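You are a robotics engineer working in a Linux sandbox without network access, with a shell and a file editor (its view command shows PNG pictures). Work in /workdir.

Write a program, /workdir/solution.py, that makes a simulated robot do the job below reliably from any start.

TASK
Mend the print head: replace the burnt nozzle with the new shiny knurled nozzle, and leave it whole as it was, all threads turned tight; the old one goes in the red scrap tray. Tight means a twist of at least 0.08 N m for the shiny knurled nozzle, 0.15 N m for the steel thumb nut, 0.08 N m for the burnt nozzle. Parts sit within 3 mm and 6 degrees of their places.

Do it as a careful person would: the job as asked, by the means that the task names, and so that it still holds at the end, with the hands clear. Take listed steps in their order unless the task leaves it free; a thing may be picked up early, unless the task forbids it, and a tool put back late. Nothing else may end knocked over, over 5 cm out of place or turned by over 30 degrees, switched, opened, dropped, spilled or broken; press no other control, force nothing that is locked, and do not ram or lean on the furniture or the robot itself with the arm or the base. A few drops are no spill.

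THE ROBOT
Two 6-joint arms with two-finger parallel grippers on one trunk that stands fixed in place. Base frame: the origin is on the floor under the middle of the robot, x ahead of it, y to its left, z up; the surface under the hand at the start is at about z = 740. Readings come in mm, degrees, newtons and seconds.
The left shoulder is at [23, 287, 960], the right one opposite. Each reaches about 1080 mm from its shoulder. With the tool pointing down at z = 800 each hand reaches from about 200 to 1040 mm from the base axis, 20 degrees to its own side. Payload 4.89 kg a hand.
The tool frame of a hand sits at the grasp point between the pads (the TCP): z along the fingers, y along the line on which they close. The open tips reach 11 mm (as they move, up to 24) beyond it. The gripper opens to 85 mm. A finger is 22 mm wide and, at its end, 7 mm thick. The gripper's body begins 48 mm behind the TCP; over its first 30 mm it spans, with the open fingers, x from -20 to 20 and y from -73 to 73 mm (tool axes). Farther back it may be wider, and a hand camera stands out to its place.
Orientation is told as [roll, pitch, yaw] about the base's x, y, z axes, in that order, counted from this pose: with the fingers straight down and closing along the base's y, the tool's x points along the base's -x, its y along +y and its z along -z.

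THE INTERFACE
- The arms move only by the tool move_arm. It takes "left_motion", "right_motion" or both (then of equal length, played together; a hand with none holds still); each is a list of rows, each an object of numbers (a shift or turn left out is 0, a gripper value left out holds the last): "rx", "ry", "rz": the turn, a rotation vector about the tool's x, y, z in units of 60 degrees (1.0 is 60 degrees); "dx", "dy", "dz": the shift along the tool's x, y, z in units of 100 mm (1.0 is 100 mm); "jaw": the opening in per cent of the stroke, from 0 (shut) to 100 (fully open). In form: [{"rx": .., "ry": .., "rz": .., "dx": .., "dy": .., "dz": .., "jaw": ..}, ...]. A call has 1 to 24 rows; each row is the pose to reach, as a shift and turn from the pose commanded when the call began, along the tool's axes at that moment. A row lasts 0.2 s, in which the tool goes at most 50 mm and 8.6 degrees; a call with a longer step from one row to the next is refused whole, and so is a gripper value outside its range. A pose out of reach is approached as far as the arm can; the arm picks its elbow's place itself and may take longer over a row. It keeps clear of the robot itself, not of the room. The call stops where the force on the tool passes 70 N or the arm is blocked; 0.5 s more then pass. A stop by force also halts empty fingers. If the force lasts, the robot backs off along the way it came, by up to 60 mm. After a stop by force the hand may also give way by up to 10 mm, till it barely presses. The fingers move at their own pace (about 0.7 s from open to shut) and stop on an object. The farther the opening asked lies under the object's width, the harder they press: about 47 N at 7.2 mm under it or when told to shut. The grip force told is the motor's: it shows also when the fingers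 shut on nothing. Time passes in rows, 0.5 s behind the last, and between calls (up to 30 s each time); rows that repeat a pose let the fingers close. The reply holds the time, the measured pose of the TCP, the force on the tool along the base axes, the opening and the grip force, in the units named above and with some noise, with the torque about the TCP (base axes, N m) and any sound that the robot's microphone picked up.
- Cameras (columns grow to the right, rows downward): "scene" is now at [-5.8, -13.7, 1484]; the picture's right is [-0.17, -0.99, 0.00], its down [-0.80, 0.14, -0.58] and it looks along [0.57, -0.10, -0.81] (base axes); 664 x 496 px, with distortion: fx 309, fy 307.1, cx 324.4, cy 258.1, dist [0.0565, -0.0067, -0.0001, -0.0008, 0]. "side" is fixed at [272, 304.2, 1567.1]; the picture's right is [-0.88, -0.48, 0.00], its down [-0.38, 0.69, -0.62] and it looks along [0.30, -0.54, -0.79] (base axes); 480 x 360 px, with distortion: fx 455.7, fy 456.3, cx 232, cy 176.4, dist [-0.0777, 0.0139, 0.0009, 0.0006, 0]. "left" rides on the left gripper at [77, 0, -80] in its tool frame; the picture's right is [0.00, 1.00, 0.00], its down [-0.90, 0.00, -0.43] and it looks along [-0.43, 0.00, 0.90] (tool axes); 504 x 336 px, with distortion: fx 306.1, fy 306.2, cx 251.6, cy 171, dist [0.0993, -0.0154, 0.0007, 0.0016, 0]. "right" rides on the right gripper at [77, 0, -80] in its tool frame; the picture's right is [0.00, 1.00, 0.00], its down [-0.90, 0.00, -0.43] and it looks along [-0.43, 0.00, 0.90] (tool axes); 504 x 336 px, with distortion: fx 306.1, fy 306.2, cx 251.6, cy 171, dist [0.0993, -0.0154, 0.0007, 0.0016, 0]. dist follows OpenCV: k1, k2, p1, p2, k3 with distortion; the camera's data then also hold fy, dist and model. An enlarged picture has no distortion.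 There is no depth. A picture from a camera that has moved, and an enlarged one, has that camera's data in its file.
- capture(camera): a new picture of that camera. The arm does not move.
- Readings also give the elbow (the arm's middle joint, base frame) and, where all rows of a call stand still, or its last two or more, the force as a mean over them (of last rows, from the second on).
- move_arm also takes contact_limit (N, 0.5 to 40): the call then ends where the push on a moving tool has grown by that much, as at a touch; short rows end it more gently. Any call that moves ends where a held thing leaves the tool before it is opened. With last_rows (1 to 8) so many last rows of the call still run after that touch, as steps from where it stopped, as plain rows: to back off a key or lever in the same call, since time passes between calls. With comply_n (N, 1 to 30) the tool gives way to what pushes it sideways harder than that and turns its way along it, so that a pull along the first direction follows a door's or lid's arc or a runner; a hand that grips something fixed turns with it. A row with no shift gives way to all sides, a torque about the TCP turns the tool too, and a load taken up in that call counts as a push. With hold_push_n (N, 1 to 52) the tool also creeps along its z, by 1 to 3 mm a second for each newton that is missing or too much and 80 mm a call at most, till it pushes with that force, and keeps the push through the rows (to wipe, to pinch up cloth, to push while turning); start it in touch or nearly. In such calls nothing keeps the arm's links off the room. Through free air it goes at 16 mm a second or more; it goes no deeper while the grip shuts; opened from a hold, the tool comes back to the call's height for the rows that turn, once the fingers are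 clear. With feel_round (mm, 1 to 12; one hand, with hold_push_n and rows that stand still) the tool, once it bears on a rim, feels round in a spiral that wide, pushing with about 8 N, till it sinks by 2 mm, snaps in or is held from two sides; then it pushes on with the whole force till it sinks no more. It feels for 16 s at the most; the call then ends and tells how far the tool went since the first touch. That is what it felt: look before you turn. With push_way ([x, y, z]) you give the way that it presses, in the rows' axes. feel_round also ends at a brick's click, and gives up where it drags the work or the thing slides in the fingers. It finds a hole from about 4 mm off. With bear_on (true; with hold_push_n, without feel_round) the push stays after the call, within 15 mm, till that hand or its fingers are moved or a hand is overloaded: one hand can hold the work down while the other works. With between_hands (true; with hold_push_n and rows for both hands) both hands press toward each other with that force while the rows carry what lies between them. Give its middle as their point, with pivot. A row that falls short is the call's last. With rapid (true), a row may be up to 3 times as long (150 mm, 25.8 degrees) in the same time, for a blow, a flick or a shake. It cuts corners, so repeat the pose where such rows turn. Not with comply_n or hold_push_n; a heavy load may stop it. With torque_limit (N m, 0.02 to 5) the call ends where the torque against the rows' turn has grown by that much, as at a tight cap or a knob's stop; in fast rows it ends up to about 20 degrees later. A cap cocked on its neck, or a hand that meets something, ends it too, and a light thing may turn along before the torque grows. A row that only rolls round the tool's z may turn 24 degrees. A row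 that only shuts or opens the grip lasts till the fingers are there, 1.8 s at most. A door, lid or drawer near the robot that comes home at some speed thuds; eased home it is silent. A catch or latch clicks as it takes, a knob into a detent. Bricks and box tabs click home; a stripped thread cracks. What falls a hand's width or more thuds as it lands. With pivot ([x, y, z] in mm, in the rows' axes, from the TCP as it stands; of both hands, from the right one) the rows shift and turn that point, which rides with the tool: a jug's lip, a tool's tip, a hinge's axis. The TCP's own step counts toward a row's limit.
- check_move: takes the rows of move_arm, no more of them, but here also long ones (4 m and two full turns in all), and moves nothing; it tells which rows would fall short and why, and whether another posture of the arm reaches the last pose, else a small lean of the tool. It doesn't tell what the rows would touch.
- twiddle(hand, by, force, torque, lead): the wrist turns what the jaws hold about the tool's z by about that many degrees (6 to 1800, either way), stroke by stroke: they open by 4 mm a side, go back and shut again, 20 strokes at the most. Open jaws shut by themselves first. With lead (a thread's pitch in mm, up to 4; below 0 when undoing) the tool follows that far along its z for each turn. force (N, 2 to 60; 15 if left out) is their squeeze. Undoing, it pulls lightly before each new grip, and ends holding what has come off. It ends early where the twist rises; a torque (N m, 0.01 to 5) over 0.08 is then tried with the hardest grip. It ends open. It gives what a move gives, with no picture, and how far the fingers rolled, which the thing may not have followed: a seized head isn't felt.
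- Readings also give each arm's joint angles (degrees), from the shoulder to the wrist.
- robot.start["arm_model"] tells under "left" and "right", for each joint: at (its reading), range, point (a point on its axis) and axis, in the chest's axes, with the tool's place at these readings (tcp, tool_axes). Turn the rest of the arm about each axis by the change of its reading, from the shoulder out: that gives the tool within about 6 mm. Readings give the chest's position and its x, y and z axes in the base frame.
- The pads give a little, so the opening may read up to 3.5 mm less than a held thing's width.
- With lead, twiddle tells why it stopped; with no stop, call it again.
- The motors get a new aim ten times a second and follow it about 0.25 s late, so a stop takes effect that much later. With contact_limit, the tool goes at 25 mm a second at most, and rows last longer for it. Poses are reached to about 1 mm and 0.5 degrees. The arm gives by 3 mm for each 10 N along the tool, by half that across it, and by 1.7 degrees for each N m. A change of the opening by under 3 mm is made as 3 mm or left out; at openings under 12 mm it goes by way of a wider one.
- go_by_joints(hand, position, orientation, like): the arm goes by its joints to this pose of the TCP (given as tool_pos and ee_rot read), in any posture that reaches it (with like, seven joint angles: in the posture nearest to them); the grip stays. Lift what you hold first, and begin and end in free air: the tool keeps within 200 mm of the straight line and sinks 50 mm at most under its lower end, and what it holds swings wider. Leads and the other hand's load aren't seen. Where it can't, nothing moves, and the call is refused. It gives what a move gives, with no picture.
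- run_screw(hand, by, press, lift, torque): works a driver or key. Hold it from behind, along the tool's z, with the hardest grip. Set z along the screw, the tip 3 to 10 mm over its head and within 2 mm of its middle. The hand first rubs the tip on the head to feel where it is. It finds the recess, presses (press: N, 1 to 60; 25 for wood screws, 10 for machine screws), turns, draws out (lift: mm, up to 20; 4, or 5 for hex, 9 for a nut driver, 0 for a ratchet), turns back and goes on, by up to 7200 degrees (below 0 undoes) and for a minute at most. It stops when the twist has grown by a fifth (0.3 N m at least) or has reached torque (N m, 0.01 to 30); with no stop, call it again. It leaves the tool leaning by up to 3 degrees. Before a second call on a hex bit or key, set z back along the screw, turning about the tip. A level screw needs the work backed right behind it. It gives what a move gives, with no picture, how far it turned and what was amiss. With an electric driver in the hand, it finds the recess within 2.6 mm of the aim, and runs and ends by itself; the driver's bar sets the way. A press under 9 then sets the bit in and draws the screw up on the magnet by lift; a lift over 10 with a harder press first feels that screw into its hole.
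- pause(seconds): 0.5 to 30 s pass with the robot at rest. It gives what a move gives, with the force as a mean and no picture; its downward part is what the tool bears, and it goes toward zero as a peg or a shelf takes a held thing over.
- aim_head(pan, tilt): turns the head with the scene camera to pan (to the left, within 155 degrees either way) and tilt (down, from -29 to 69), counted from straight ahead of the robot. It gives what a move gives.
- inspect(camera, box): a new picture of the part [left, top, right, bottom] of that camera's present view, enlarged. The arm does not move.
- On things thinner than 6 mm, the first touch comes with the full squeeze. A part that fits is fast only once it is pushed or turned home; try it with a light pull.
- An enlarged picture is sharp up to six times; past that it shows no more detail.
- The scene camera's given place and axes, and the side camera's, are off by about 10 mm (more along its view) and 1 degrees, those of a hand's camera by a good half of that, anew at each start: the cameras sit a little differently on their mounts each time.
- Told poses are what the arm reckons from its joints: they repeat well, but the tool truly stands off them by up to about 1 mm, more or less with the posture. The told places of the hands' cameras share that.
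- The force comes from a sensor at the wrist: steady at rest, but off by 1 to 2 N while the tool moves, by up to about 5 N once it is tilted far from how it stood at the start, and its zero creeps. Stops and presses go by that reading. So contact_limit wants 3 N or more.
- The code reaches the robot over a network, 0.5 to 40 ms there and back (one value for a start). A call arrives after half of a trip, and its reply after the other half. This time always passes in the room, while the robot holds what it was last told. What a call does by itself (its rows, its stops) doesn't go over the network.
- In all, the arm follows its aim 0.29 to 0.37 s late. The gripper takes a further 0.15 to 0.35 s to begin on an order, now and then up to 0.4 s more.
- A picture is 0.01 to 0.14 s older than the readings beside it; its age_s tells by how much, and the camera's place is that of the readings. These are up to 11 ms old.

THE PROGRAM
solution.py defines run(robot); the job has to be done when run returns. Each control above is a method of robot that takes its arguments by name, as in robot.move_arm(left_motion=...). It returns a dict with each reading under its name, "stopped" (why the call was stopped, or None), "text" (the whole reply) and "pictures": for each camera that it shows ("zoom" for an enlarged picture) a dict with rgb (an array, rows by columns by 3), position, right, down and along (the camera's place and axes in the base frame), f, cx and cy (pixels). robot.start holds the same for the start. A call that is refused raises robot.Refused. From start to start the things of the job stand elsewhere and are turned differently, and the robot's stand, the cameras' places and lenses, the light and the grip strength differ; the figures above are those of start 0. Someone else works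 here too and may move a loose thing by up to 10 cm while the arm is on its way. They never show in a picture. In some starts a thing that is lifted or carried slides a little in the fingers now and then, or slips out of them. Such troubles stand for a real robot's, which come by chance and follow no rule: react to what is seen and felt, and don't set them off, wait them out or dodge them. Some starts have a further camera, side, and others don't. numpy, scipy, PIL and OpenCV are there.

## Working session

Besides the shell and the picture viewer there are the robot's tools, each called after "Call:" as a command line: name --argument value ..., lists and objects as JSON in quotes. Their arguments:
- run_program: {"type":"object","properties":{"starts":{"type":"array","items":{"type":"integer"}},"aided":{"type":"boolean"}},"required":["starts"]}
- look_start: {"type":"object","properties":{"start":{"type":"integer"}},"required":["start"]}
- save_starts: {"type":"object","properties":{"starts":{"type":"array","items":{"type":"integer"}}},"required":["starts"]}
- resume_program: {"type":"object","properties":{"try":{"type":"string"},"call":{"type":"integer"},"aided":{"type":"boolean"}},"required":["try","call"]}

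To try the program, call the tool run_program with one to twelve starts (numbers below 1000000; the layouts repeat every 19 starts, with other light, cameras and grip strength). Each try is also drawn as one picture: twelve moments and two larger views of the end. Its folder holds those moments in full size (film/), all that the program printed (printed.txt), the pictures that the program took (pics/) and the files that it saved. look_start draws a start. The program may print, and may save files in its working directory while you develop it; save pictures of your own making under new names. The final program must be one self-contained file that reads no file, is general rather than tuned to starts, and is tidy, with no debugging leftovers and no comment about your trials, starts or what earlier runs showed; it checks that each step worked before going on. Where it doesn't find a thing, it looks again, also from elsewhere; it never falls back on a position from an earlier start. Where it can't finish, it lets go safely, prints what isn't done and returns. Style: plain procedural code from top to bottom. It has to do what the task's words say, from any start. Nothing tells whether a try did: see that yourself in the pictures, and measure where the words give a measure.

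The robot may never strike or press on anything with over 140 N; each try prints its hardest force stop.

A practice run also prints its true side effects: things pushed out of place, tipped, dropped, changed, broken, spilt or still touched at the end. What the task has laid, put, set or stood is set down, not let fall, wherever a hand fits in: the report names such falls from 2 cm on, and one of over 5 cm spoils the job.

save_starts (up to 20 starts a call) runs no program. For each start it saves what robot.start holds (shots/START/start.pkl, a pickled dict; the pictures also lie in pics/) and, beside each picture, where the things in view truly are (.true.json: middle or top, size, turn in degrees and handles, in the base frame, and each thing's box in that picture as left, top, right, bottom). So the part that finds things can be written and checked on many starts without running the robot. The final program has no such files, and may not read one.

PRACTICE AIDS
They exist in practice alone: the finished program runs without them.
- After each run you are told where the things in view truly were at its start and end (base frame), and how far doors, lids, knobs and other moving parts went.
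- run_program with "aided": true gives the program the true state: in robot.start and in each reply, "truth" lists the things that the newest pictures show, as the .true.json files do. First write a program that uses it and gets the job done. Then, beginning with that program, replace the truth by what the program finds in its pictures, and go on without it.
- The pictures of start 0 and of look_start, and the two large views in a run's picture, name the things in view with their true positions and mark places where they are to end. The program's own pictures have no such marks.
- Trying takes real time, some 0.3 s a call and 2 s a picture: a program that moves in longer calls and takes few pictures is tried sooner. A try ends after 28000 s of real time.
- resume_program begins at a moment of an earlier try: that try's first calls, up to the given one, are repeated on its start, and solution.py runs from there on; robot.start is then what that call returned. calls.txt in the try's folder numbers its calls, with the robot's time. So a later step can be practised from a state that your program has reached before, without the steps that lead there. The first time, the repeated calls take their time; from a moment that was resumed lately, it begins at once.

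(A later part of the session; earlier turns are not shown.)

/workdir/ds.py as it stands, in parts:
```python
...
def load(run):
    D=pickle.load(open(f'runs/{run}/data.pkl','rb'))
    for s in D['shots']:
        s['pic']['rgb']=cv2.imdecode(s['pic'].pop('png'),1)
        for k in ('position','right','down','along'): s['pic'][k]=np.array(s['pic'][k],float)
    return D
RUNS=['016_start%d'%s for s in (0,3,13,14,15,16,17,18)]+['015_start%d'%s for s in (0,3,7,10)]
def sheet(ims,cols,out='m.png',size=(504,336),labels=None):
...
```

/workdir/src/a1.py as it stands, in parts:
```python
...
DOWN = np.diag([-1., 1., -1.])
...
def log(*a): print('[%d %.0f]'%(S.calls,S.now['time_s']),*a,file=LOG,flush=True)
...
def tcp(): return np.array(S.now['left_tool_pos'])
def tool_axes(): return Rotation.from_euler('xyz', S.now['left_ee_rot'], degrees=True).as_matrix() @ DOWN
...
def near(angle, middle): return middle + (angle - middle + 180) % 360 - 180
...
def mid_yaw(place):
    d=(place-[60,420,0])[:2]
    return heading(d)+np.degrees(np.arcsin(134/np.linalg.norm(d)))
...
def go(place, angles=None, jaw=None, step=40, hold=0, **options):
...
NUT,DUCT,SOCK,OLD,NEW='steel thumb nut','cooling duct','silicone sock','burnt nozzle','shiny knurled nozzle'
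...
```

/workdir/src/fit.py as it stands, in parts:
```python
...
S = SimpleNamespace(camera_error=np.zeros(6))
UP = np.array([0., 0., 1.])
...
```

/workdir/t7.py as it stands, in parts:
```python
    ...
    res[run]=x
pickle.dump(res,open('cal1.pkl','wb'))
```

View /workdir/m.png

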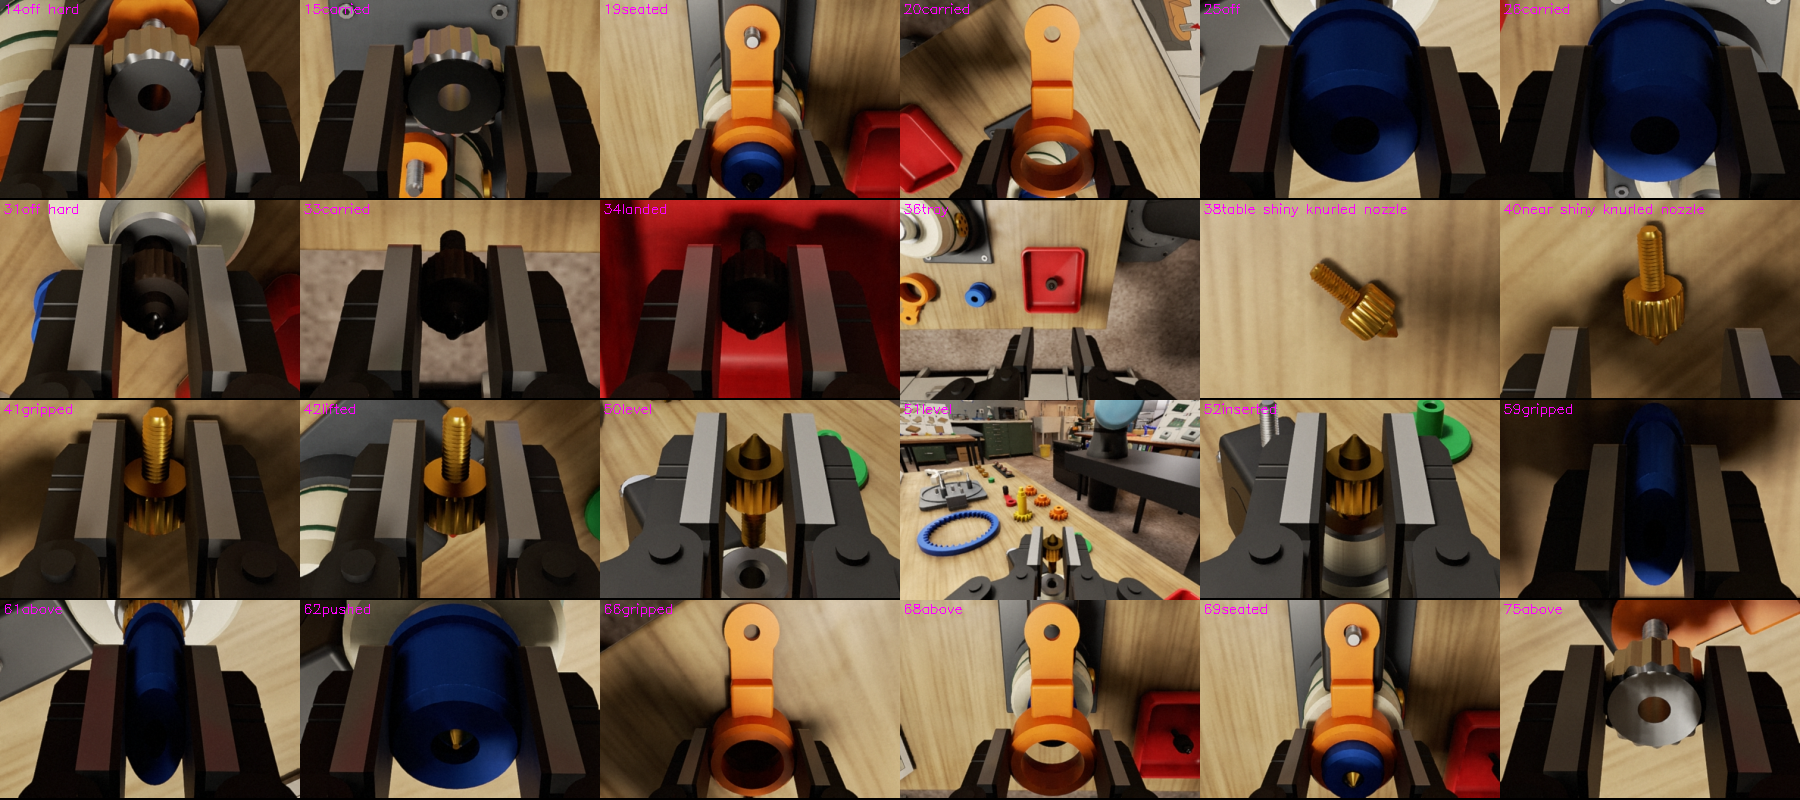

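```bash
cd /workdir; cat > src/accx.py <<'E'

def job():
    def rep(t): 
        got = Rotation.from_matrix(tool_axes() @ DOWN).as_euler('ZXY', degrees=True)
        print(t, tcp()-S.aim, near(got-S.angles,0))
    h=T(SOCK)[0]; 
    go(np.array([h[0],h[1],1000.]),[mid_yaw(h),0,0],hold=1); rep('arrive')
    for i in range(2): go(S.aim.copy()); rep('still')
    for i in range(4): go(S.aim-10*UP,step=2); rep('down10 slow')
    for i in range(3): go(S.aim-10*UP,step=2,contact_limit=5); rep('down10 limit')
    for d in ([0.5,0,0],[0.5,0,0],[0,0.5,0],[0,-0.5,0],[-1,0,0],[1,1,0],[-1,-1,0],[0,0,0.5],[0,0,-.5]): go(S.aim+d); rep(str(d))
    for i in range(3):
        go(S.aim+30*UP); rep('up30'); go(S.aim-30*UP,step=5,hold=1); rep('down30')
    for i in range(2):
        go(S.aim+[50,0,0]); rep('x50'); go(S.aim-[50,0,0],hold=3); rep('x-50')
        go(S.aim,S.angles+[90,0,0]); rep('yaw90'); go(S.aim,S.angles-[90,0,0],hold=3); rep('yaw-90')
E
cat src/fit.py src/a1.py src/accx.py > solution.py
python3 - <<'E'
import pickle,numpy as np
for s in range(19):
    import json
    T={}
    for c in ('scene','left','right','side'):
        try:
            import glob
            for f in glob.glob(f'/workdir/shots/{s}/**/*{c}*.true.json',recursive=True):
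                J=json.load(open(f)); J=J if isinstance(J,list) else J.get('things',J)
                for t in J: T[t['name']]=t
        except Exception as e: print(e)
    st=pickle.load(open(f'/workdir/shots/{s}/start.pkl','rb'))
    h=np.array(T['silicone sock']['centre'])
    print(s,h,[(k[:6],(np.array(T[k]['centre'])-h)[:2].astype(int).tolist()) for k in ('shiny knurled nozzle','scrap tray','nozzle stand') if k in T],np.round(st['left_tool_pos']),np.round(st['right_tool_pos']),list(st['pictures']))
E
```

```text
0 [565. -37. 831.] [('shiny ', [39, -51]), ('nozzle', [-115, -108])] [ 590.  135. 1114.] [ 535. -360. 1064.] ['scene', 'right', 'left', 'side']
1 [615. 113. 831.] [('shiny ', [-126, -34]), ('scrap ', [-120, 67]), ('nozzle', [-115, -108])] [ 644.  442. 1032.] [ 543. -138. 1118.] ['scene', 'right', 'left', 'side']
2 [665.  13. 831.] [('shiny ', [92, -108]), ('scrap ', [-117, 30]), ('nozzle', [-115, -108])] [ 654.  235. 1040.] [ 569. -209. 1074.] ['scene', 'right', 'left', 'side']
3 [615.  13. 831.] [('shiny ', [-48, -109]), ('scrap ', [17, 93]), ('nozzle', [-115, -108])] [ 612.  318. 1075.] [ 553. -250. 1058.] ['scene', 'right', 'left', 'side']
4 [615.  63. 831.] [('shiny ', [6, -127]), ('scrap ', [-102, 16]), ('nozzle', [-115, -108])] [ 504.  244. 1076.] [ 572. -168. 1090.] ['scene', 'right', 'left', 'side']
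5 [515. 163. 831.] [('shiny ', [130, -47]), ('scrap ', [-91, 45]), ('nozzle', [-115, -108])] [ 561.  390. 1121.] [ 556.  -69. 1104.] ['scene', 'right', 'left', 'side']
6 [515. 163. 831.] [('shiny ', [-145, -57]), ('scrap ', [-120, 67]), ('nozzle', [-115, -108])] [ 498.  438. 1074.] [ 560.  -13. 1040.] ['scene', 'right', 'left', 'side']
7 [615. -37. 831.] [('shiny ', [56, -134]), ('scrap ', [97, -6]), ('nozzle', [-115, -108])] [ 583.  210. 1082.] [ 496. -262. 1118.] ['scene', 'right', 'left', 'side']
8 [565. 113. 831.] [('shiny ', [72, -105]), ('scrap ', [-89, 6]), ('nozzle', [-115, -108])] [ 520.  337. 1061.] [ 616. -157. 1045.] ['scene', 'right', 'left', 'side']
9 [465.  63. 831.] [('shiny ', [-57, -110]), ('nozzle', [-115, -108])] [ 526.  283. 1112.] [ 545. -131. 1121.] ['scene', 'right', 'left', 'side']
10 [665. 113. 831.] [('shiny ', [-49, 93]), ('scrap ', [-133, 10]), ('nozzle', [-115, -108])] [ 604.  415. 1030.] [ 555.  -83. 1115.] ['scene', 'right', 'left', 'side']
11 [665.  13. 831.] [('shiny ', [85, -52]), ('scrap ', [-116, -7]), ('nozzle', [-115, -108])] [ 572.  267. 1048.] [ 504. -246. 1054.] ['scene', 'right', 'left', 'side']
12 [515.  63. 831.] [('shiny ', [-93, 30]), ('scrap ', [98, -67]), ('nozzle', [-115, -108])] [ 516.  219. 1117.] [ 536. -163. 1054.] ['scene', 'right', 'left', 'side']
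13 [515. 163. 831.] [('shiny ', [55, -149]), ('nozzle', [-115, -108])] [ 618.  421. 1099.] [ 588. -137. 1062.] ['scene', 'right', 'left', 'side']
14 [565.  13. 831.] [('shiny ', [54, -135]), ('scrap ', [-120, 67]), ('nozzle', [-115, -108])] [ 498.  257. 1126.] [ 531. -180. 1110.] ['scene', 'right', 'left', 'side']
15 [565.  13. 831.] [('shiny ', [99, -8]), ('scrap ', [-103, 35]), ('nozzle', [-115, -108])] [ 532.  268. 1058.] [ 570. -231. 1113.] ['scene', 'right', 'left', 'side']
16 [515.  13. 831.] [('shiny ', [-34, -126]), ('scrap ', [-131, 8]), ('nozzle', [-115, -108])] [ 514.  223. 1108.] [ 515. -222. 1120.] ['scene', 'right', 'left', 'side']
17 [665. -37. 831.] [('shiny ', [-108, -28]), ('scrap ', [93, -56]), ('nozzle', [-115, -108])] [ 701.  287. 1034.] [ 545. -239. 1063.] ['scene', 'right', 'left', 'side']
18 [465.  13. 831.] [('shiny ', [-54, 110]), ('nozzle', [-115, -108])] [ 599.  332. 1075.] [ 533. -175. 1129.] ['scene', 'right', 'left', 'side']
```

Call:
run_program --starts '[3]' --aided true

```text
start 3: the program ran to its end; ended at 51 s after 33 calls; force stops 0; side effects: none; picture: runs/018_start3/film.png
truly, at the start (base frame, mm): cooling duct middle [615.0, -10.0, 824.0], turned -90.0 degrees; shiny knurled nozzle middle [567.0, -96.0, 747.0], turned 179.0 degrees; silicone sock middle [615.0, 13.0, 831.0], turned -90.0 degrees; steel thumb nut middle [615.0, -41.0, 826.0], turned -90.0 degrees; burnt nozzle middle [615.0, 13.0, 831.0], turned -90.0 degrees; red scrap tray top [632.0, 106.0, 744.0], turned -90.0 degrees; sun gear middle [542.0, -230.0, 776.0], turned -90.0 degrees; planet gear middle [473.0, -270.0, 751.0], turned -79.0 degrees; hand crank middle [540.0, -327.0, 757.0], turned -94.0 degrees; planet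 gear middle [473.0, -195.0, 751.0], turned -90.0 degrees; ring gear middle [660.0, -240.0, 746.0], turned -90.0 degrees; planet gear middle [473.0, -345.0, 751.0], turned -68.0 degrees; nozzle stand middle [500.0, -95.0, 752.0], turned -90.0 degrees; gearbox base middle [655.0, -426.0, 769.0], turned -90.0 degrees; scrap tray middle [632.0, 106.0, 752.0], turned -90.0 degrees; shaft cap middle [540.0, -500.0, 747.0], turned 90.0 degrees
truly, at the end (base frame, mm): cooling duct middle [615.0, -10.0, 824.0], turned -90.0 degrees; shiny knurled nozzle middle [567.0, -96.0, 747.0], turned 179.0 degrees; silicone sock middle [615.0, 13.0, 831.0], turned -90.0 degrees; steel thumb nut middle [615.0, -41.0, 826.0], turned -90.0 degrees; burnt nozzle middle [615.0, 13.0, 831.0], turned -90.0 degrees; red scrap tray top [632.0, 106.0, 744.0], turned -90.0 degrees; scrap tray middle [632.0, 106.0, 752.0], turned -90.0 degrees; nozzle stand middle [500.0, -95.0, 752.0], turned -90.0 degrees; print head leaflet middle [866.0, -75.0, 873.0], turned -92.0 degrees; sun gear middle [542.0, -230.0, 776.0], turned -90.0 degrees; planet gear middle [473.0, -195.0, 751.0], turned -90.0 degrees; ring gear middle [660.0, -240.0, 746.0], turned -90.0 degrees; planet gear middle [473.0, -270.0, 751.0], turned -79.0 degrees; hand crank middle [540.0, -327.0, 757.0], turned -94.0 degrees; planet gear middle [473.0, -345.0, 751.0], turned -68.0 degrees; gearbox base middle [655.0, -426.0, 769.0], turned -90.0 degrees
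arrive [0.3 0.1 0. ] [0.03 0.   0.  ]
still [ 0.1 -0.2  0. ] [ 0.03  0.   -0.1 ]
still [ 0.2 -0.2  0.1] [ 0.03  0.   -0.1 ]
down10 slow [0.2 0.  0.7] [ 0.03  0.   -0.1 ]
down10 slow [ 0.1 -0.3  0.2] [ 0.03  0.   -0.1 ]
down10 slow [ 0.2 -0.2  0.9] [ 0.03  0.   -0.1 ]
down10 slow [ 0.6 -0.3  0.5] [ 0.03  0.   -0.1 ]
down10 limit [ 0.4 -0.2  0.3] [ 0.03  0.   -0.1 ]
down10 limit [0.3 0.  0.7] [ 0.03  0.   -0.1 ]
down10 limit [ 0.1 -0.1  0. ] [ 0.03  0.   -0.1 ]
[0.5, 0, 0] [-0.4 -0.1 -0.1] [ 0.03  0.   -0.1 ]
[0.5, 0, 0] [ 0.5  0.4 -0.1] [ 0.03  0.   -0.1 ]
[0, 0.5, 0] [ 0.4 -0.2  0. ] [ 0.03  0.   -0.1 ]
[0, -0.5, 0] [0.5 0.4 0. ] [ 0.03  0.   -0.1 ]
[-1, 0, 0] [ 0.4 -0.2  0.1] [ 0.03  0.   -0.1 ]
[1, 1, 0] [-0.1  0.   0.2] [ 0.03  0.   -0.1 ]
[-1, -1, 0] [ 0.5 -0.2 -0.1] [ 0.03  0.   -0.1 ]
[0, 0, 0.5] [ 0.3 -0.1  0.5] [ 0.03  0.   -0.1 ]
[0, 0, -0.5] [ 0.6  0.1 -0.2] [ 0.03  0.   -0.1 ]
up30 [ 0.2 -0.1  0.2] [ 0.03  0.   -0.1 ]
down30 [ 0.3 -0.2  0.3] [ 0.03  0.   -0.1 ]
up30 [ 0.3  0.2 -0.1] [ 0.03  0.   -0.1 ]
down30 [ 0.7  0.  -0.2] [ 0.03  0.   -0.1 ]
up30 [ 0.7  0.  -0.3] [ 0.03  0.   -0.1 ]
down30 [ 0.1 -0.1  0.2] [ 0.03  0.   -0.1 ]
x50 [0.3 0.4 0.7] [ 0.03 -0.1   0.  ]
x-50 [0.4 0.2 0. ] [ 0.03  0.   -0.1 ]
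yaw90 [0.5 0.2 0.1] [ 0.23  0.1  -0.1 ]
yaw-90 [0.4 0.2 0.1] [ 0.03  0.   -0.1 ]
x50 [ 0.  -0.2  0.3] [0.03 0.   0.  ]
x-50 [ 0.4 -0.4 -0.2] [ 0.03  0.   -0.1 ]
yaw90 [ 0.4 -0.4 -0.2] [ 0.03  0.1  -0.1 ]
yaw-90 [ 0.3 -0.4 -0.1] [ 0.23  0.   -0.1 ]
```

```bash
mkdir -p /workdir/p; cd /workdir; cat > p/1_shapes.py <<'E'
"""Mend the print head with the left arm: nut, duct, sock and burnt nozzle off; new nozzle, sock, duct and nut on.

Lengths are in mm, angles in degrees. A pose is a pair (place, frame). The hand frame has its origin at the TCP,
x pointing away from the hand's camera, y along the closing line and z from the fingers to the wrist;
its orientation is given as angles (yaw, roll, lean).
"""
from types import SimpleNamespace

import cv2
import numpy as np
from scipy import ndimage
from scipy.optimize import least_squares
from scipy.spatial.transform import Rotation

S = SimpleNamespace()  # what the program knows so far
UP = np.array([0., 0., 1.])
TOOL = np.diag([-1., 1., -1.])  # the tool's axes in the hand frame


class Trouble(Exception):
    """A step could not be done."""


# ---------------------------------------------------------------- geometry

def way(angle):
    return np.array([np.cos(np.radians(angle)), np.sin(np.radians(angle)), 0.])


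def heading(vector):
    return np.degrees(np.arctan2(vector[1], vector[0]))


def near(angle, middle):
    return middle + (angle - middle + 180) % 360 - 180


def apart(a, b):
    """Distance as seen from above."""
    return np.linalg.norm((a - b)[..., :2], axis=-1)


def turned(rotation):
    return Rotation.from_rotvec(rotation, degrees=True).as_matrix()


def framed(yaw, roll=0, lean=0):
    return Rotation.from_euler('ZXY', [yaw, roll, lean], degrees=True).as_matrix()


def tilt_of(frame):
    return np.degrees(np.arccos(np.clip(frame[2, 2], -1, 1)))


def pitch_of(frame):
    """How far the frame's z axis is swung about y."""
    return np.degrees(np.arctan2(frame[0, 2], frame[2, 2]))


def circle(radius, z, x=0.):
    turn = np.arange(40) * np.pi / 20
    return np.c_[x + radius * np.cos(turn), radius * np.sin(turn), np.full(40, z)]


def lathe(*profile):
    """Convex pieces of a round body, from points (radius, z) of its profile."""
    return [np.vstack([circle(*a), circle(*b)]) for a, b in zip(profile, profile[1:]) if b[1] > a[1]]


def block(x0, x1, y, z0, z1):
    return np.array([(x, side * y, z) for x in (x0, x1) for side in (-1, 1) for z in (z0, z1)], float)


# ---------------------------------------------------------------- the parts
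# Each has its origin in the middle of the cylinder that is gripped, with z up as it sits on the head.
# solids, rims: its shape; weights: how much red, blue and brightness count for its edges;
# seat: height of its origin over the table when in place; rests: (roll, lean, height) in which it can lie;
# width, opening, squeeze: jaws on it, clear of it and as asked to hold it; depth: how far the tips pass its origin.

STUD = 54.  # from the head's axis to the stud
NUT = SimpleNamespace(
    name='thumb nut', solids=lathe((7, -9), (7, -5), (10.7, -5), (10.7, 4.8), (9.5, 6)),
    rims=[circle(9.53, 6.1), circle(3.17, 6)], under=[circle(7, -9), circle(3.17, -9)], weights=(1, 1, 1),
    seat=88., rests=[(0, 0, 9), (0, 180, 6), (0, 90, 11)], width=22.1, opening=32, squeeze=0, depth=1.5, tight=0.15)
DUCT = SimpleNamespace(
    name='cooling duct',
    solids=lathe((20, -11), (20, 6), (17, 10)) + [block(-33, -15, 8.5, -11, 0), block(-50, -30, 8.5, -11, -6),
                                                  np.vstack([circle(11, -11, -STUD), circle(11, -6, -STUD)])],
    rims=[circle(14.3, 10), circle(3.4, -6, -STUD)], under=[circle(3.4, -11, -STUD)], weights=(1, 1, 0.3),
    seat=85., rests=[(0, 0, 11), (0, 180, 10), (90, 10, 20), (-90, 10, 20)], width=40., opening=54, squeeze=0,
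    depth=5., tight=None)
SOCK = SimpleNamespace(
    name='silicone sock', solids=lathe((15, -12), (15, -9), (13.5, -9), (13.5, 8), (12.8, 10.6), (4.25, 13.3)),
    rims=[circle(4.25, 13.3)], under=[circle(15, -12)], weights=(1, 1, 0.4),
    seat=90., rests=[(0, 0, 12), (0, 180, 13.3), (0, 94, 14)], width=25.9, opening=42, squeeze=21, depth=4., tight=None)
NEW = SimpleNamespace(
    name='new nozzle', solids=lathe((2.1, -20.5), (2.9, -19.5), (2.9, -5), (7.2, -5), (7.2, 5), (3.4, 5), (3.4, 7.5),
                                    (0.6, 12.5)),
    rims=[], under=[], weights=(1, 1, 0.25),
    seat=94.5, rests=[(0, 90, 7.3), (0, 0, 20.5)], width=14.7, opening=26, squeeze=0, depth=4., tight=0.08)
OLD = SimpleNamespace(**{**vars(NEW), 'name': 'burnt nozzle', 'weights': (1, 1, 1)})

# The circles on top of the whole head: (0 on the head's axis or 1 on the stud, radius, height over the table).
MARKS = [(0, 4.25, 103.4), (0, 13.15, 100.5), (1, 9.53, 94.2), (1, 3.17, 94.)]


E
cat > p/2_vision.py <<'E'
# ---------------------------------------------------------------- fitting shapes to pictures

def camera_of(picture):
    """Place and axes of the camera, with the error of its mount (a shift and a turn) taken in."""
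    frame = np.array([picture['right'], picture['down'], picture['along']], float)
    return picture['position'] + S.mount_error[:3] @ frame, turned(S.mount_error[3:]) @ frame


def project(picture, points):
    eye, frame = camera_of(picture)
    seen = (points - eye) @ frame.T
    x, y = seen[..., 0] / seen[..., 2], seen[..., 1] / seen[..., 2]
    k1, k2, p1, p2, k3 = picture.get('dist', np.zeros(5))
    r2 = np.minimum(x * x + y * y, 3)
    gain = 1 + r2 * (k1 + r2 * (k2 + r2 * k3))
    u = x * gain + 2 * p1 * x * y + p2 * (r2 + 2 * x * x)
    v = y * gain + p1 * (r2 + 2 * y * y) + 2 * p2 * x * y
    return np.stack([picture['cx'] + picture['f'] * u, picture['cy'] + picture.get('fy', picture['f']) * v], -1)


def on_level(picture, pixel, z):
    """The point at height z that a pixel shows."""
    eye, frame = camera_of(picture)
    lens = np.array([[picture['f'], 0, picture['cx']], [0, picture.get('fy', picture['f']), picture['cy']], [0, 0, 1.]])
    flat = cv2.undistortPoints(np.array([[pixel]], float), lens, np.array(picture.get('dist', np.zeros(5)), float))
    ray = np.append(flat.ravel(), 1) @ frame
    return eye + ray * (z - eye[2]) / ray[2]


def pixels_per_mm(picture, place):
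    eye, frame = camera_of(picture)
    return picture['f'] / ((place - eye) @ frame[2])


def tones(picture, blur=0.7):
    """Logarithms of red to green, of blue to green, and of green."""
    level = np.log(cv2.GaussianBlur(picture['rgb'].astype(np.float32), (0, 0), blur) + 12)
    return np.dstack([level[..., 0] - level[..., 1], level[..., 2] - level[..., 1], level[..., 1]])


def slopes(picture, shape, scale, blur):
    """The change of tone per mm, along the rows and then along the columns."""
    tone = tones(picture, max(0.7, blur * scale)) * np.float32(shape.weights)
    return np.dstack(np.gradient(tone, axis=(1, 0))) * scale


def across(gradient, normals):
    return np.linalg.norm(gradient[..., :3] * normals[..., :1] + gradient[..., 3:] * normals[..., 1:], axis=-1)


def outline(picture, shape, pose):
    """Points of the shape that show as edges, and their normals in the picture."""
    place, frame = pose
    facing = (camera_of(picture)[0] - place) @ frame[:, 2] > 0
    loops = []
    for piece in shape.solids + (shape.rims if facing else shape.under):
        pixels = project(picture, place + piece @ frame.T)
        order = cv2.convexHull(pixels.astype(np.float32), returnPoints=False).ravel()
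        side = np.roll(pixels[order], -1, 0) - pixels[order]
        normal = side[:, ::-1] * [1, -1] / np.linalg.norm(side, axis=1, keepdims=True).clip(1e-9)
        loops.append((piece[order], pixels[order], normal))
    points, normals = [], []
    for i, (corners, _, normal) in enumerate(loops):
        side = np.roll(corners, -1, 0) - corners
        length = np.r_[0, np.cumsum(np.linalg.norm(side, axis=1))]
        at = np.interp(np.arange(0.3, length[-1], 0.9), length, np.arange(len(length)))
        edge = at.astype(int)
        spots = corners[edge] + side[edge] * (at - edge)[:, None]
        outside = project(picture, place + spots @ frame.T) + 1.5 * normal[edge]
        free = np.ones(len(spots), bool)
        for j, (_, other, outward) in enumerate(loops[:len(shape.solids)]):
            if j != i and i < len(shape.solids):
                free &= (outside @ outward.T - (other * outward).sum(1)).max(1) > 0
        points.append(spots[free])
        normals.append(normal[edge][free])
    return np.vstack(points), np.vstack(normals)


def search(picture, shape, poses, span):
    """The score and pose of the best match among these poses, each slid level by up to span."""
    scale = pixels_per_mm(picture, poses[0][0])
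    shrink = min(1., 2.2 / scale)
    gradient = cv2.resize(slopes(picture, shape, scale, 0.45), None, fx=shrink, fy=shrink)
    wide = int(span * scale * shrink) + 1
    answers = []
    for angle in range(0, 180, 15):
        along, other = across(gradient, way(angle)[:2]), across(gradient, way(angle + 90)[:2])
        answers.append(np.pad((along - other).clip(0) / (along + 0.12), 2 * wide + 1))
    best = (0, poses[0])
    for place, frame in poses:
        points, normals = outline(picture, shape, (place, frame))
        pixels = np.rint((project(picture, place + points @ frame.T) + 0.5) * shrink - 0.5).astype(int) + wide + 1
        total = np.zeros((2 * wide + 1, 2 * wide + 1), np.float32)
        for (u, v), normal in zip(pixels.clip(0), normals):
            window = answers[round(heading(normal) / 15) % 12][v:v + 2 * wide + 1, u:u + 2 * wide + 1]
            if window.shape == total.shape:
                total += window / len(points)
        if total.max() > best[0]:
            row, column = np.unravel_index(total.argmax(), total.shape)
            pixel = project(picture, place) + (np.array([column, row]) - wide) / shrink
            best = (total.max(), (on_level(picture, pixel, place[2]), frame))
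    return best


def edges(picture, shape, pose, span):
    """For each point of the outline: its normal, the pixel of the edge within span of it, and how clear that is."""
    scale = pixels_per_mm(picture, pose[0])
    points, normals = outline(picture, shape, pose)
    pixels = project(picture, pose[0] + points @ pose[1].T)
    steps = np.linspace(-span, span, 41)
    probes = (pixels[:, None] + normals[:, None] * steps[:, None] * scale).astype(np.float32)
    gradient = slopes(picture, shape, scale, 0.18)
    gradient = np.dstack([cv2.remap(gradient[..., k], probes, None, cv2.INTER_LINEAR) for k in range(6)])
    strength = across(gradient, normals[:, None])
    clear = (strength - across(gradient, normals[:, None, ::-1] * [1, -1])).clip(0) / (strength + 0.2)
    peak = (strength >= np.roll(strength, 1, 1)) & (strength >= np.roll(strength, -1, 1))
    peak[:, [0, -1]] = False
    best = np.arange(len(points)), (peak * clear * strength ** 0.3 * np.exp(-0.5 * (steps / span) ** 2)).argmax(1)
    return points, normals / scale, probes[best], clear[best] * peak[best]


def shifted(pose, change):
    return pose[0] + change[:3], turned(change[3:]) @ pose[1]


def misses(picture, pose, found):
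    points, normals, pixels, _ = found
    return ((project(picture, pose[0] + points @ pose[1].T) - pixels) * normals).sum(1)


def refine(pictures, shape, pose, freedom):
    """The quality (0 to 1) and pose of the closest fit; freedom holds the likely shifts and turns about x, y, z."""
    def residue(amount):
        trial = shifted(pose, amount * freedom)
        return np.concatenate([misses(picture, trial, each) for picture, each in zip(pictures, found)])

    amount = np.zeros(6)
    for span in (2., 1.2, 0.7):
        found = [edges(picture, shape, shifted(pose, amount * freedom), span) for picture in pictures]
        clear = np.concatenate([each[3] for each in found])
        amount = least_squares(lambda a: np.r_[residue(a) * clear * 4 / span, a], amount, loss='cauchy').x
    return np.mean(clear * (np.abs(residue(amount)) < 0.45)), shifted(pose, amount * freedom)


def colour_of(picture, part, pose):
    """The middling tone of what the picture shows inside the part's outline."""
    inside = np.zeros(picture['rgb'].shape[:2], np.uint8)
    for piece in part.solids:
        pixels = project(picture, pose[0] + piece @ pose[1].T).clip(-1000, 2000)
        cv2.fillConvexPoly(inside, cv2.convexHull(pixels.astype(np.int32)), 1)
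    return np.median(tones(picture)[inside > 0], 0) if inside.any() else np.zeros(3)


E
cat > ds2.py <<'E'
import sys,time,glob,pickle,warnings
exec(''.join(open(f).read() for f in sorted(glob.glob('/workdir/p/[1-9]*.py'))))
np.set_printoptions(precision=2,suppress=True,linewidth=170)
S.mount_error=np.zeros(6); S.table=740.
def load(run):
    D=pickle.load(open(f'runs/{run}/data.pkl','rb'))
    for s in D['shots']:
        s['pic']['rgb']=cv2.imdecode(s['pic'].pop('png'),1)
        for k in ('position','right','down','along'): s['pic'][k]=np.array(s['pic'][k],float)
    return D
RUNS=['016_start%d'%s for s in (0,3,13,14,15,16,17)]+['015_start%d'%s for s in (3,7,10)]
CAL=pickle.load(open('cal1.pkl','rb'))
TN={'steel thumb nut':NUT,'cooling duct':DUCT,'silicone sock':SOCK,'burnt nozzle':OLD,'shiny knurled nozzle':NEW}
def draw(picture,shape,pose,im=None,col=(0,255,0)):
    im=picture['rgb'].copy() if im is None else im
    p,n=outline(picture,shape,pose)
    for u in project(picture,pose[0]+p@pose[1].T): cv2.circle(im,tuple(int(x) for x in np.rint(u*16)),14,col,-1,cv2.LINE_AA,4)
    return im
def sheet(ims,cols,out='m.png',size=(504,336),labels=None):
    W,H=size; rows=(len(ims)+cols-1)//cols; M=np.zeros((rows*H,cols*W,3),np.uint8)
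    for k,i in enumerate(ims):
        f=min(W/i.shape[1],H/i.shape[0]); i=cv2.resize(i,None,fx=f,fy=f,interpolation=cv2.INTER_AREA if f<1 else cv2.INTER_CUBIC)[:H,:W]
        M[k//cols*H:k//cols*H+i.shape[0],k%cols*W:k%cols*W+i.shape[1]]=i
        if labels: cv2.putText(M,labels[k],(k%cols*W+3,k//cols*H+13),0,0.45,(255,0,255),1)
    cv2.imwrite(out,M[:,:,::-1])
E
cat > t10.py <<'E'
from ds2 import *
def rests(part,xy,z=740):
    return [(np.r_[xy[:2],z+h],framed(y,r,l)) for r,l,h in part.rests for y in (range(0,360,10) if part is DUCT or l%180 else [0])]
out={}
for run in RUNS:
    D=load(run); S.mount_error=CAL[run][:6]; seen=set()
    for s in D['shots']:
        if s['tag'].startswith('table') and s['tag'] not in seen:
            n=s['tag'][6:]; part=TN[n]; seen.add(s['tag']); c=np.array(s['truth'][n]['centre']); p=s['pic']
            t=time.time(); sc,pose=search(p,part,rests(part,c,744 if part is OLD else 740),28 if part is DUCT else 15); q,pose=refine([p],part,pose,[3,3,0,2,2,10]); t=time.time()-t
            wrong=[]
            for o in (NUT,SOCK,NEW):
                if o.solids is not part.solids:
                    _,ps=search(p,o,rests(o,c),20); wrong.append(refine([p],o,ps,[3,3,0,2,2,10])[0])
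            out.setdefault(n,[]).append('%s %.2f %.2f tilt %3.0f col %s tab %s wrong %s %.1fs'%(run[4:],sc,q,tilt_of(pose[1]),colour_of(p,part,pose),np.median(tones(p),(0,1)),np.round(wrong,2),t))
for n in out: print(n); print('\n'.join(out[n]))
E
python3 t10.py
```

```text
steel thumb nut
start0 0.49 0.56 tilt   5 col [ 0.02 -0.02  5.13] tab [ 0.17 -0.31  5.09] wrong [0.2  0.27] 0.3s
start3 0.43 0.53 tilt   4 col [ 0.   -0.    5.58] tab [ 0.08 -0.18  5.42] wrong [0.17 0.21] 0.2s
start13 0.46 0.59 tilt   5 col [ 0.   -0.    5.58] tab [ 0.12 -0.26  5.36] wrong [0.18 0.26] 0.2s
start14 0.49 0.57 tilt   5 col [ 0.02 -0.04  5.13] tab [ 0.17 -0.32  5.11] wrong [0.21 0.26] 0.2s
start15 0.49 0.57 tilt   6 col [ 0.03 -0.07  5.24] tab [ 0.16 -0.36  5.17] wrong [0.18 0.31] 0.2s
start16 0.45 0.54 tilt   5 col [ 0.02 -0.01  5.25] tab [ 0.11 -0.2   5.29] wrong [0.2  0.25] 0.2s
start17 0.46 0.56 tilt   7 col [-0.05  0.06  5.32] tab [ 0.04 -0.1   5.31] wrong [0.18 0.23] 0.2s
start3 0.41 0.51 tilt   4 col [ 0.   -0.    5.58] tab [ 0.05 -0.18  5.53] wrong [0.17 0.21] 0.2s
start7 0.43 0.55 tilt   4 col [ 0.   -0.    5.58] tab [ 0.09 -0.13  5.47] wrong [0.18 0.23] 0.3s
start10 0.47 0.55 tilt   6 col [ 0.04 -0.07  5.19] tab [ 0.18 -0.35  5.22] wrong [0.17 0.27] 0.3s
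cooling duct
start0 0.45 0.46 tilt   2 col [ 0.32 -0.66  4.95] tab [ 0.18 -0.35  4.98] wrong [0.44 0.45 0.28] 2.4s
start3 0.40 0.38 tilt   7 col [ 0.1  -0.3   5.46] tab [ 0.05 -0.19  5.53] wrong [0.26 0.31 0.24] 2.4s
start13 0.42 0.48 tilt   1 col [ 0.34 -0.64  5.01] tab [ 0.14 -0.29  5.25] wrong [0.5  0.36 0.28] 2.3s
start14 0.43 0.47 tilt   1 col [ 0.38 -0.62  4.86] tab [ 0.17 -0.3   5.09] wrong [0.17 0.34 0.29] 2.6s
start15 0.43 0.46 tilt   2 col [ 0.25 -0.59  5.24] tab [ 0.15 -0.37  5.25] wrong [0.5  0.38 0.33] 2.6s
start16 0.41 0.47 tilt   1 col [ 0.24 -0.42  5.1 ] tab [ 0.11 -0.2   5.26] wrong [0.26 0.51 0.31] 2.3s
start17 0.41 0.41 tilt   2 col [ 0.2  -0.14  5.15] tab [ 0.03 -0.07  5.28] wrong [0.48 0.31 0.29] 2.3s
start3 0.38 0.42 tilt   1 col [ 0.14 -0.43  5.41] tab [ 0.04 -0.18  5.54] wrong [0.37 0.49 0.3 ] 2.4s
start7 0.40 0.37 tilt   8 col [ 0.15 -0.24  5.38] tab [ 0.09 -0.15  5.48] wrong [0.35 0.56 0.29] 2.7s
start10 0.44 0.46 tilt   1 col [ 0.37 -0.68  5.  ] tab [ 0.19 -0.34  5.23] wrong [0.31 0.51 0.29] 2.6s
silicone sock
start0 0.77 0.80 tilt   0 col [-0.46  0.45  4.77] tab [ 0.11 -0.19  5.16] wrong [0.44 0.32] 0.3s
start3 0.77 0.81 tilt   0 col [-0.48  0.41  5.03] tab [ 0.09 -0.2   5.4 ] wrong [0.32 0.33] 0.3s
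start13 0.76 0.78 tilt   0 col [-0.43  0.39  4.78] tab [ 0.1 -0.2  5.2] wrong [0.16 0.28] 0.3s
start14 0.78 0.81 tilt   1 col [-0.5   0.49  4.68] tab [ 0.14 -0.26  5.03] wrong [0.35 0.3 ] 0.3s
start15 0.77 0.82 tilt   1 col [-0.45  0.41  4.95] tab [ 0.12 -0.28  5.29] wrong [0.38 0.33] 0.3s
start16 0.76 0.80 tilt   0 col [-0.4   0.33  4.94] tab [ 0.09 -0.13  5.3 ] wrong [0.42 0.31] 0.3s
start17 0.78 0.83 tilt   0 col [-0.58  0.49  4.95] tab [ 0.03 -0.1   5.21] wrong [0.32 0.29] 0.3s
start3 0.77 0.81 tilt   0 col [-0.48  0.41  5.06] tab [ 0.08 -0.21  5.42] wrong [0.32 0.32] 0.3s
start7 0.76 0.80 tilt   0 col [-0.48  0.39  5.09] tab [ 0.1  -0.17  5.4 ] wrong [0.16 0.32] 0.3s
start10 0.79 0.83 tilt   1 col [-0.52  0.59  4.67] tab [ 0.15 -0.32  5.23] wrong [0.33 0.33] 0.3s
burnt nozzle
start0 0.61 0.64 tilt   1 col [ 0.17 -0.11  4.32] tab [ 0.34 -0.04  5.14] wrong [0.38 0.2 ] 0.2s
start3 0.55 0.65 tilt   1 col [ 0.2  -0.17  4.47] tab [ 0.67 -0.1   4.84] wrong [0.4  0.45] 0.2s
start13 0.60 0.69 tilt   0 col [ 0.22 -0.13  4.19] tab [ 0.45 -0.06  4.99] wrong [0.41 0.28] 0.2s
start14 0.66 0.67 tilt   1 col [ 0.23 -0.16  3.78] tab [ 1.38 -0.05  3.83] wrong [0.22 0.32] 0.2s
start15 0.60 0.65 tilt   1 col [ 0.19 -0.19  4.27] tab [ 0.56 -0.12  4.87] wrong [0.38 0.21] 0.2s
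start16 0.69 0.73 tilt   1 col [ 0.26 -0.15  4.31] tab [ 1.09 -0.02  4.38] wrong [0.28 0.25] 0.2s
start17 0.67 0.71 tilt   0 col [ 0.1  -0.01  4.43] tab [0.79 0.1  4.55] wrong [0.3 0.2] 0.2s
shiny knurled nozzle
start0 0.47 0.51 tilt  89 col [ 0.34 -0.87  4.46] tab [ 0.09 -0.15  5.33] wrong [0.37 0.29] 0.2s
start3 0.52 0.51 tilt  91 col [ 0.38 -1.1   4.9 ] tab [ 0.1  -0.26  5.45] wrong [0.35 0.23] 0.2s
start13 0.56 0.57 tilt  88 col [ 0.4  -1.12  4.73] tab [ 0.08 -0.17  5.32] wrong [0.29 0.24] 0.2s
start14 0.60 0.58 tilt  88 col [ 0.45 -1.24  4.4 ] tab [ 0.16 -0.31  5.11] wrong [0.26 0.25] 0.2s
start15 0.53 0.57 tilt  89 col [ 0.42 -1.17  4.74] tab [ 0.1  -0.22  5.38] wrong [0.35 0.23] 0.2s
start16 0.53 0.57 tilt  88 col [ 0.39 -1.13  4.81] tab [ 0.11 -0.23  5.28] wrong [0.26 0.24] 0.2s
start17 0.57 0.46 tilt  90 col [ 0.26 -0.99  4.84] tab [ 0.05 -0.16  5.24] wrong [0.38 0.23] 0.2s
```

```bash
cd /workdir; cat > t11.py <<'E'
from ds2 import *
def rests(part,xy,z=740):
    return [(np.r_[xy[:2],z+h],framed(y,r,l)) for r,l,h in part.rests[:1] for y in (range(0,360,10) if part is DUCT or l%180 else [0])]
ims=[]
for run in [RUNS[i] for i in (0,1,6,8)]:
    D=load(run); S.mount_error=CAL[run][:6]; seen=set()
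    for s in D['shots']:
        if s['tag'] in('table cooling duct','table steel thumb nut') and s['tag'] not in seen:
            n=s['tag'][6:]; part=TN[n]; seen.add(s['tag']); c=np.array(s['truth'][n]['centre']); p=s['pic']
            sc,pose=search(p,part,rests(part,c),28); q,pose=refine([p],part,pose,[3,3,0,0,0,10])
            im=draw(p,part,pose)
            if part is NUT:
                u=project(p,pose[0]).astype(int); im=cv2.resize(np.hstack([i[max(u[1]-100,0):u[1]+100,u[0]-80:u[0]+80] for i in (im,p['rgb'])]),None,fx=2,fy=2)
            ims.append(im)
sheet(ims,3,size=(600,400))
E
python3 t11.py
```

```text
(no output)
```

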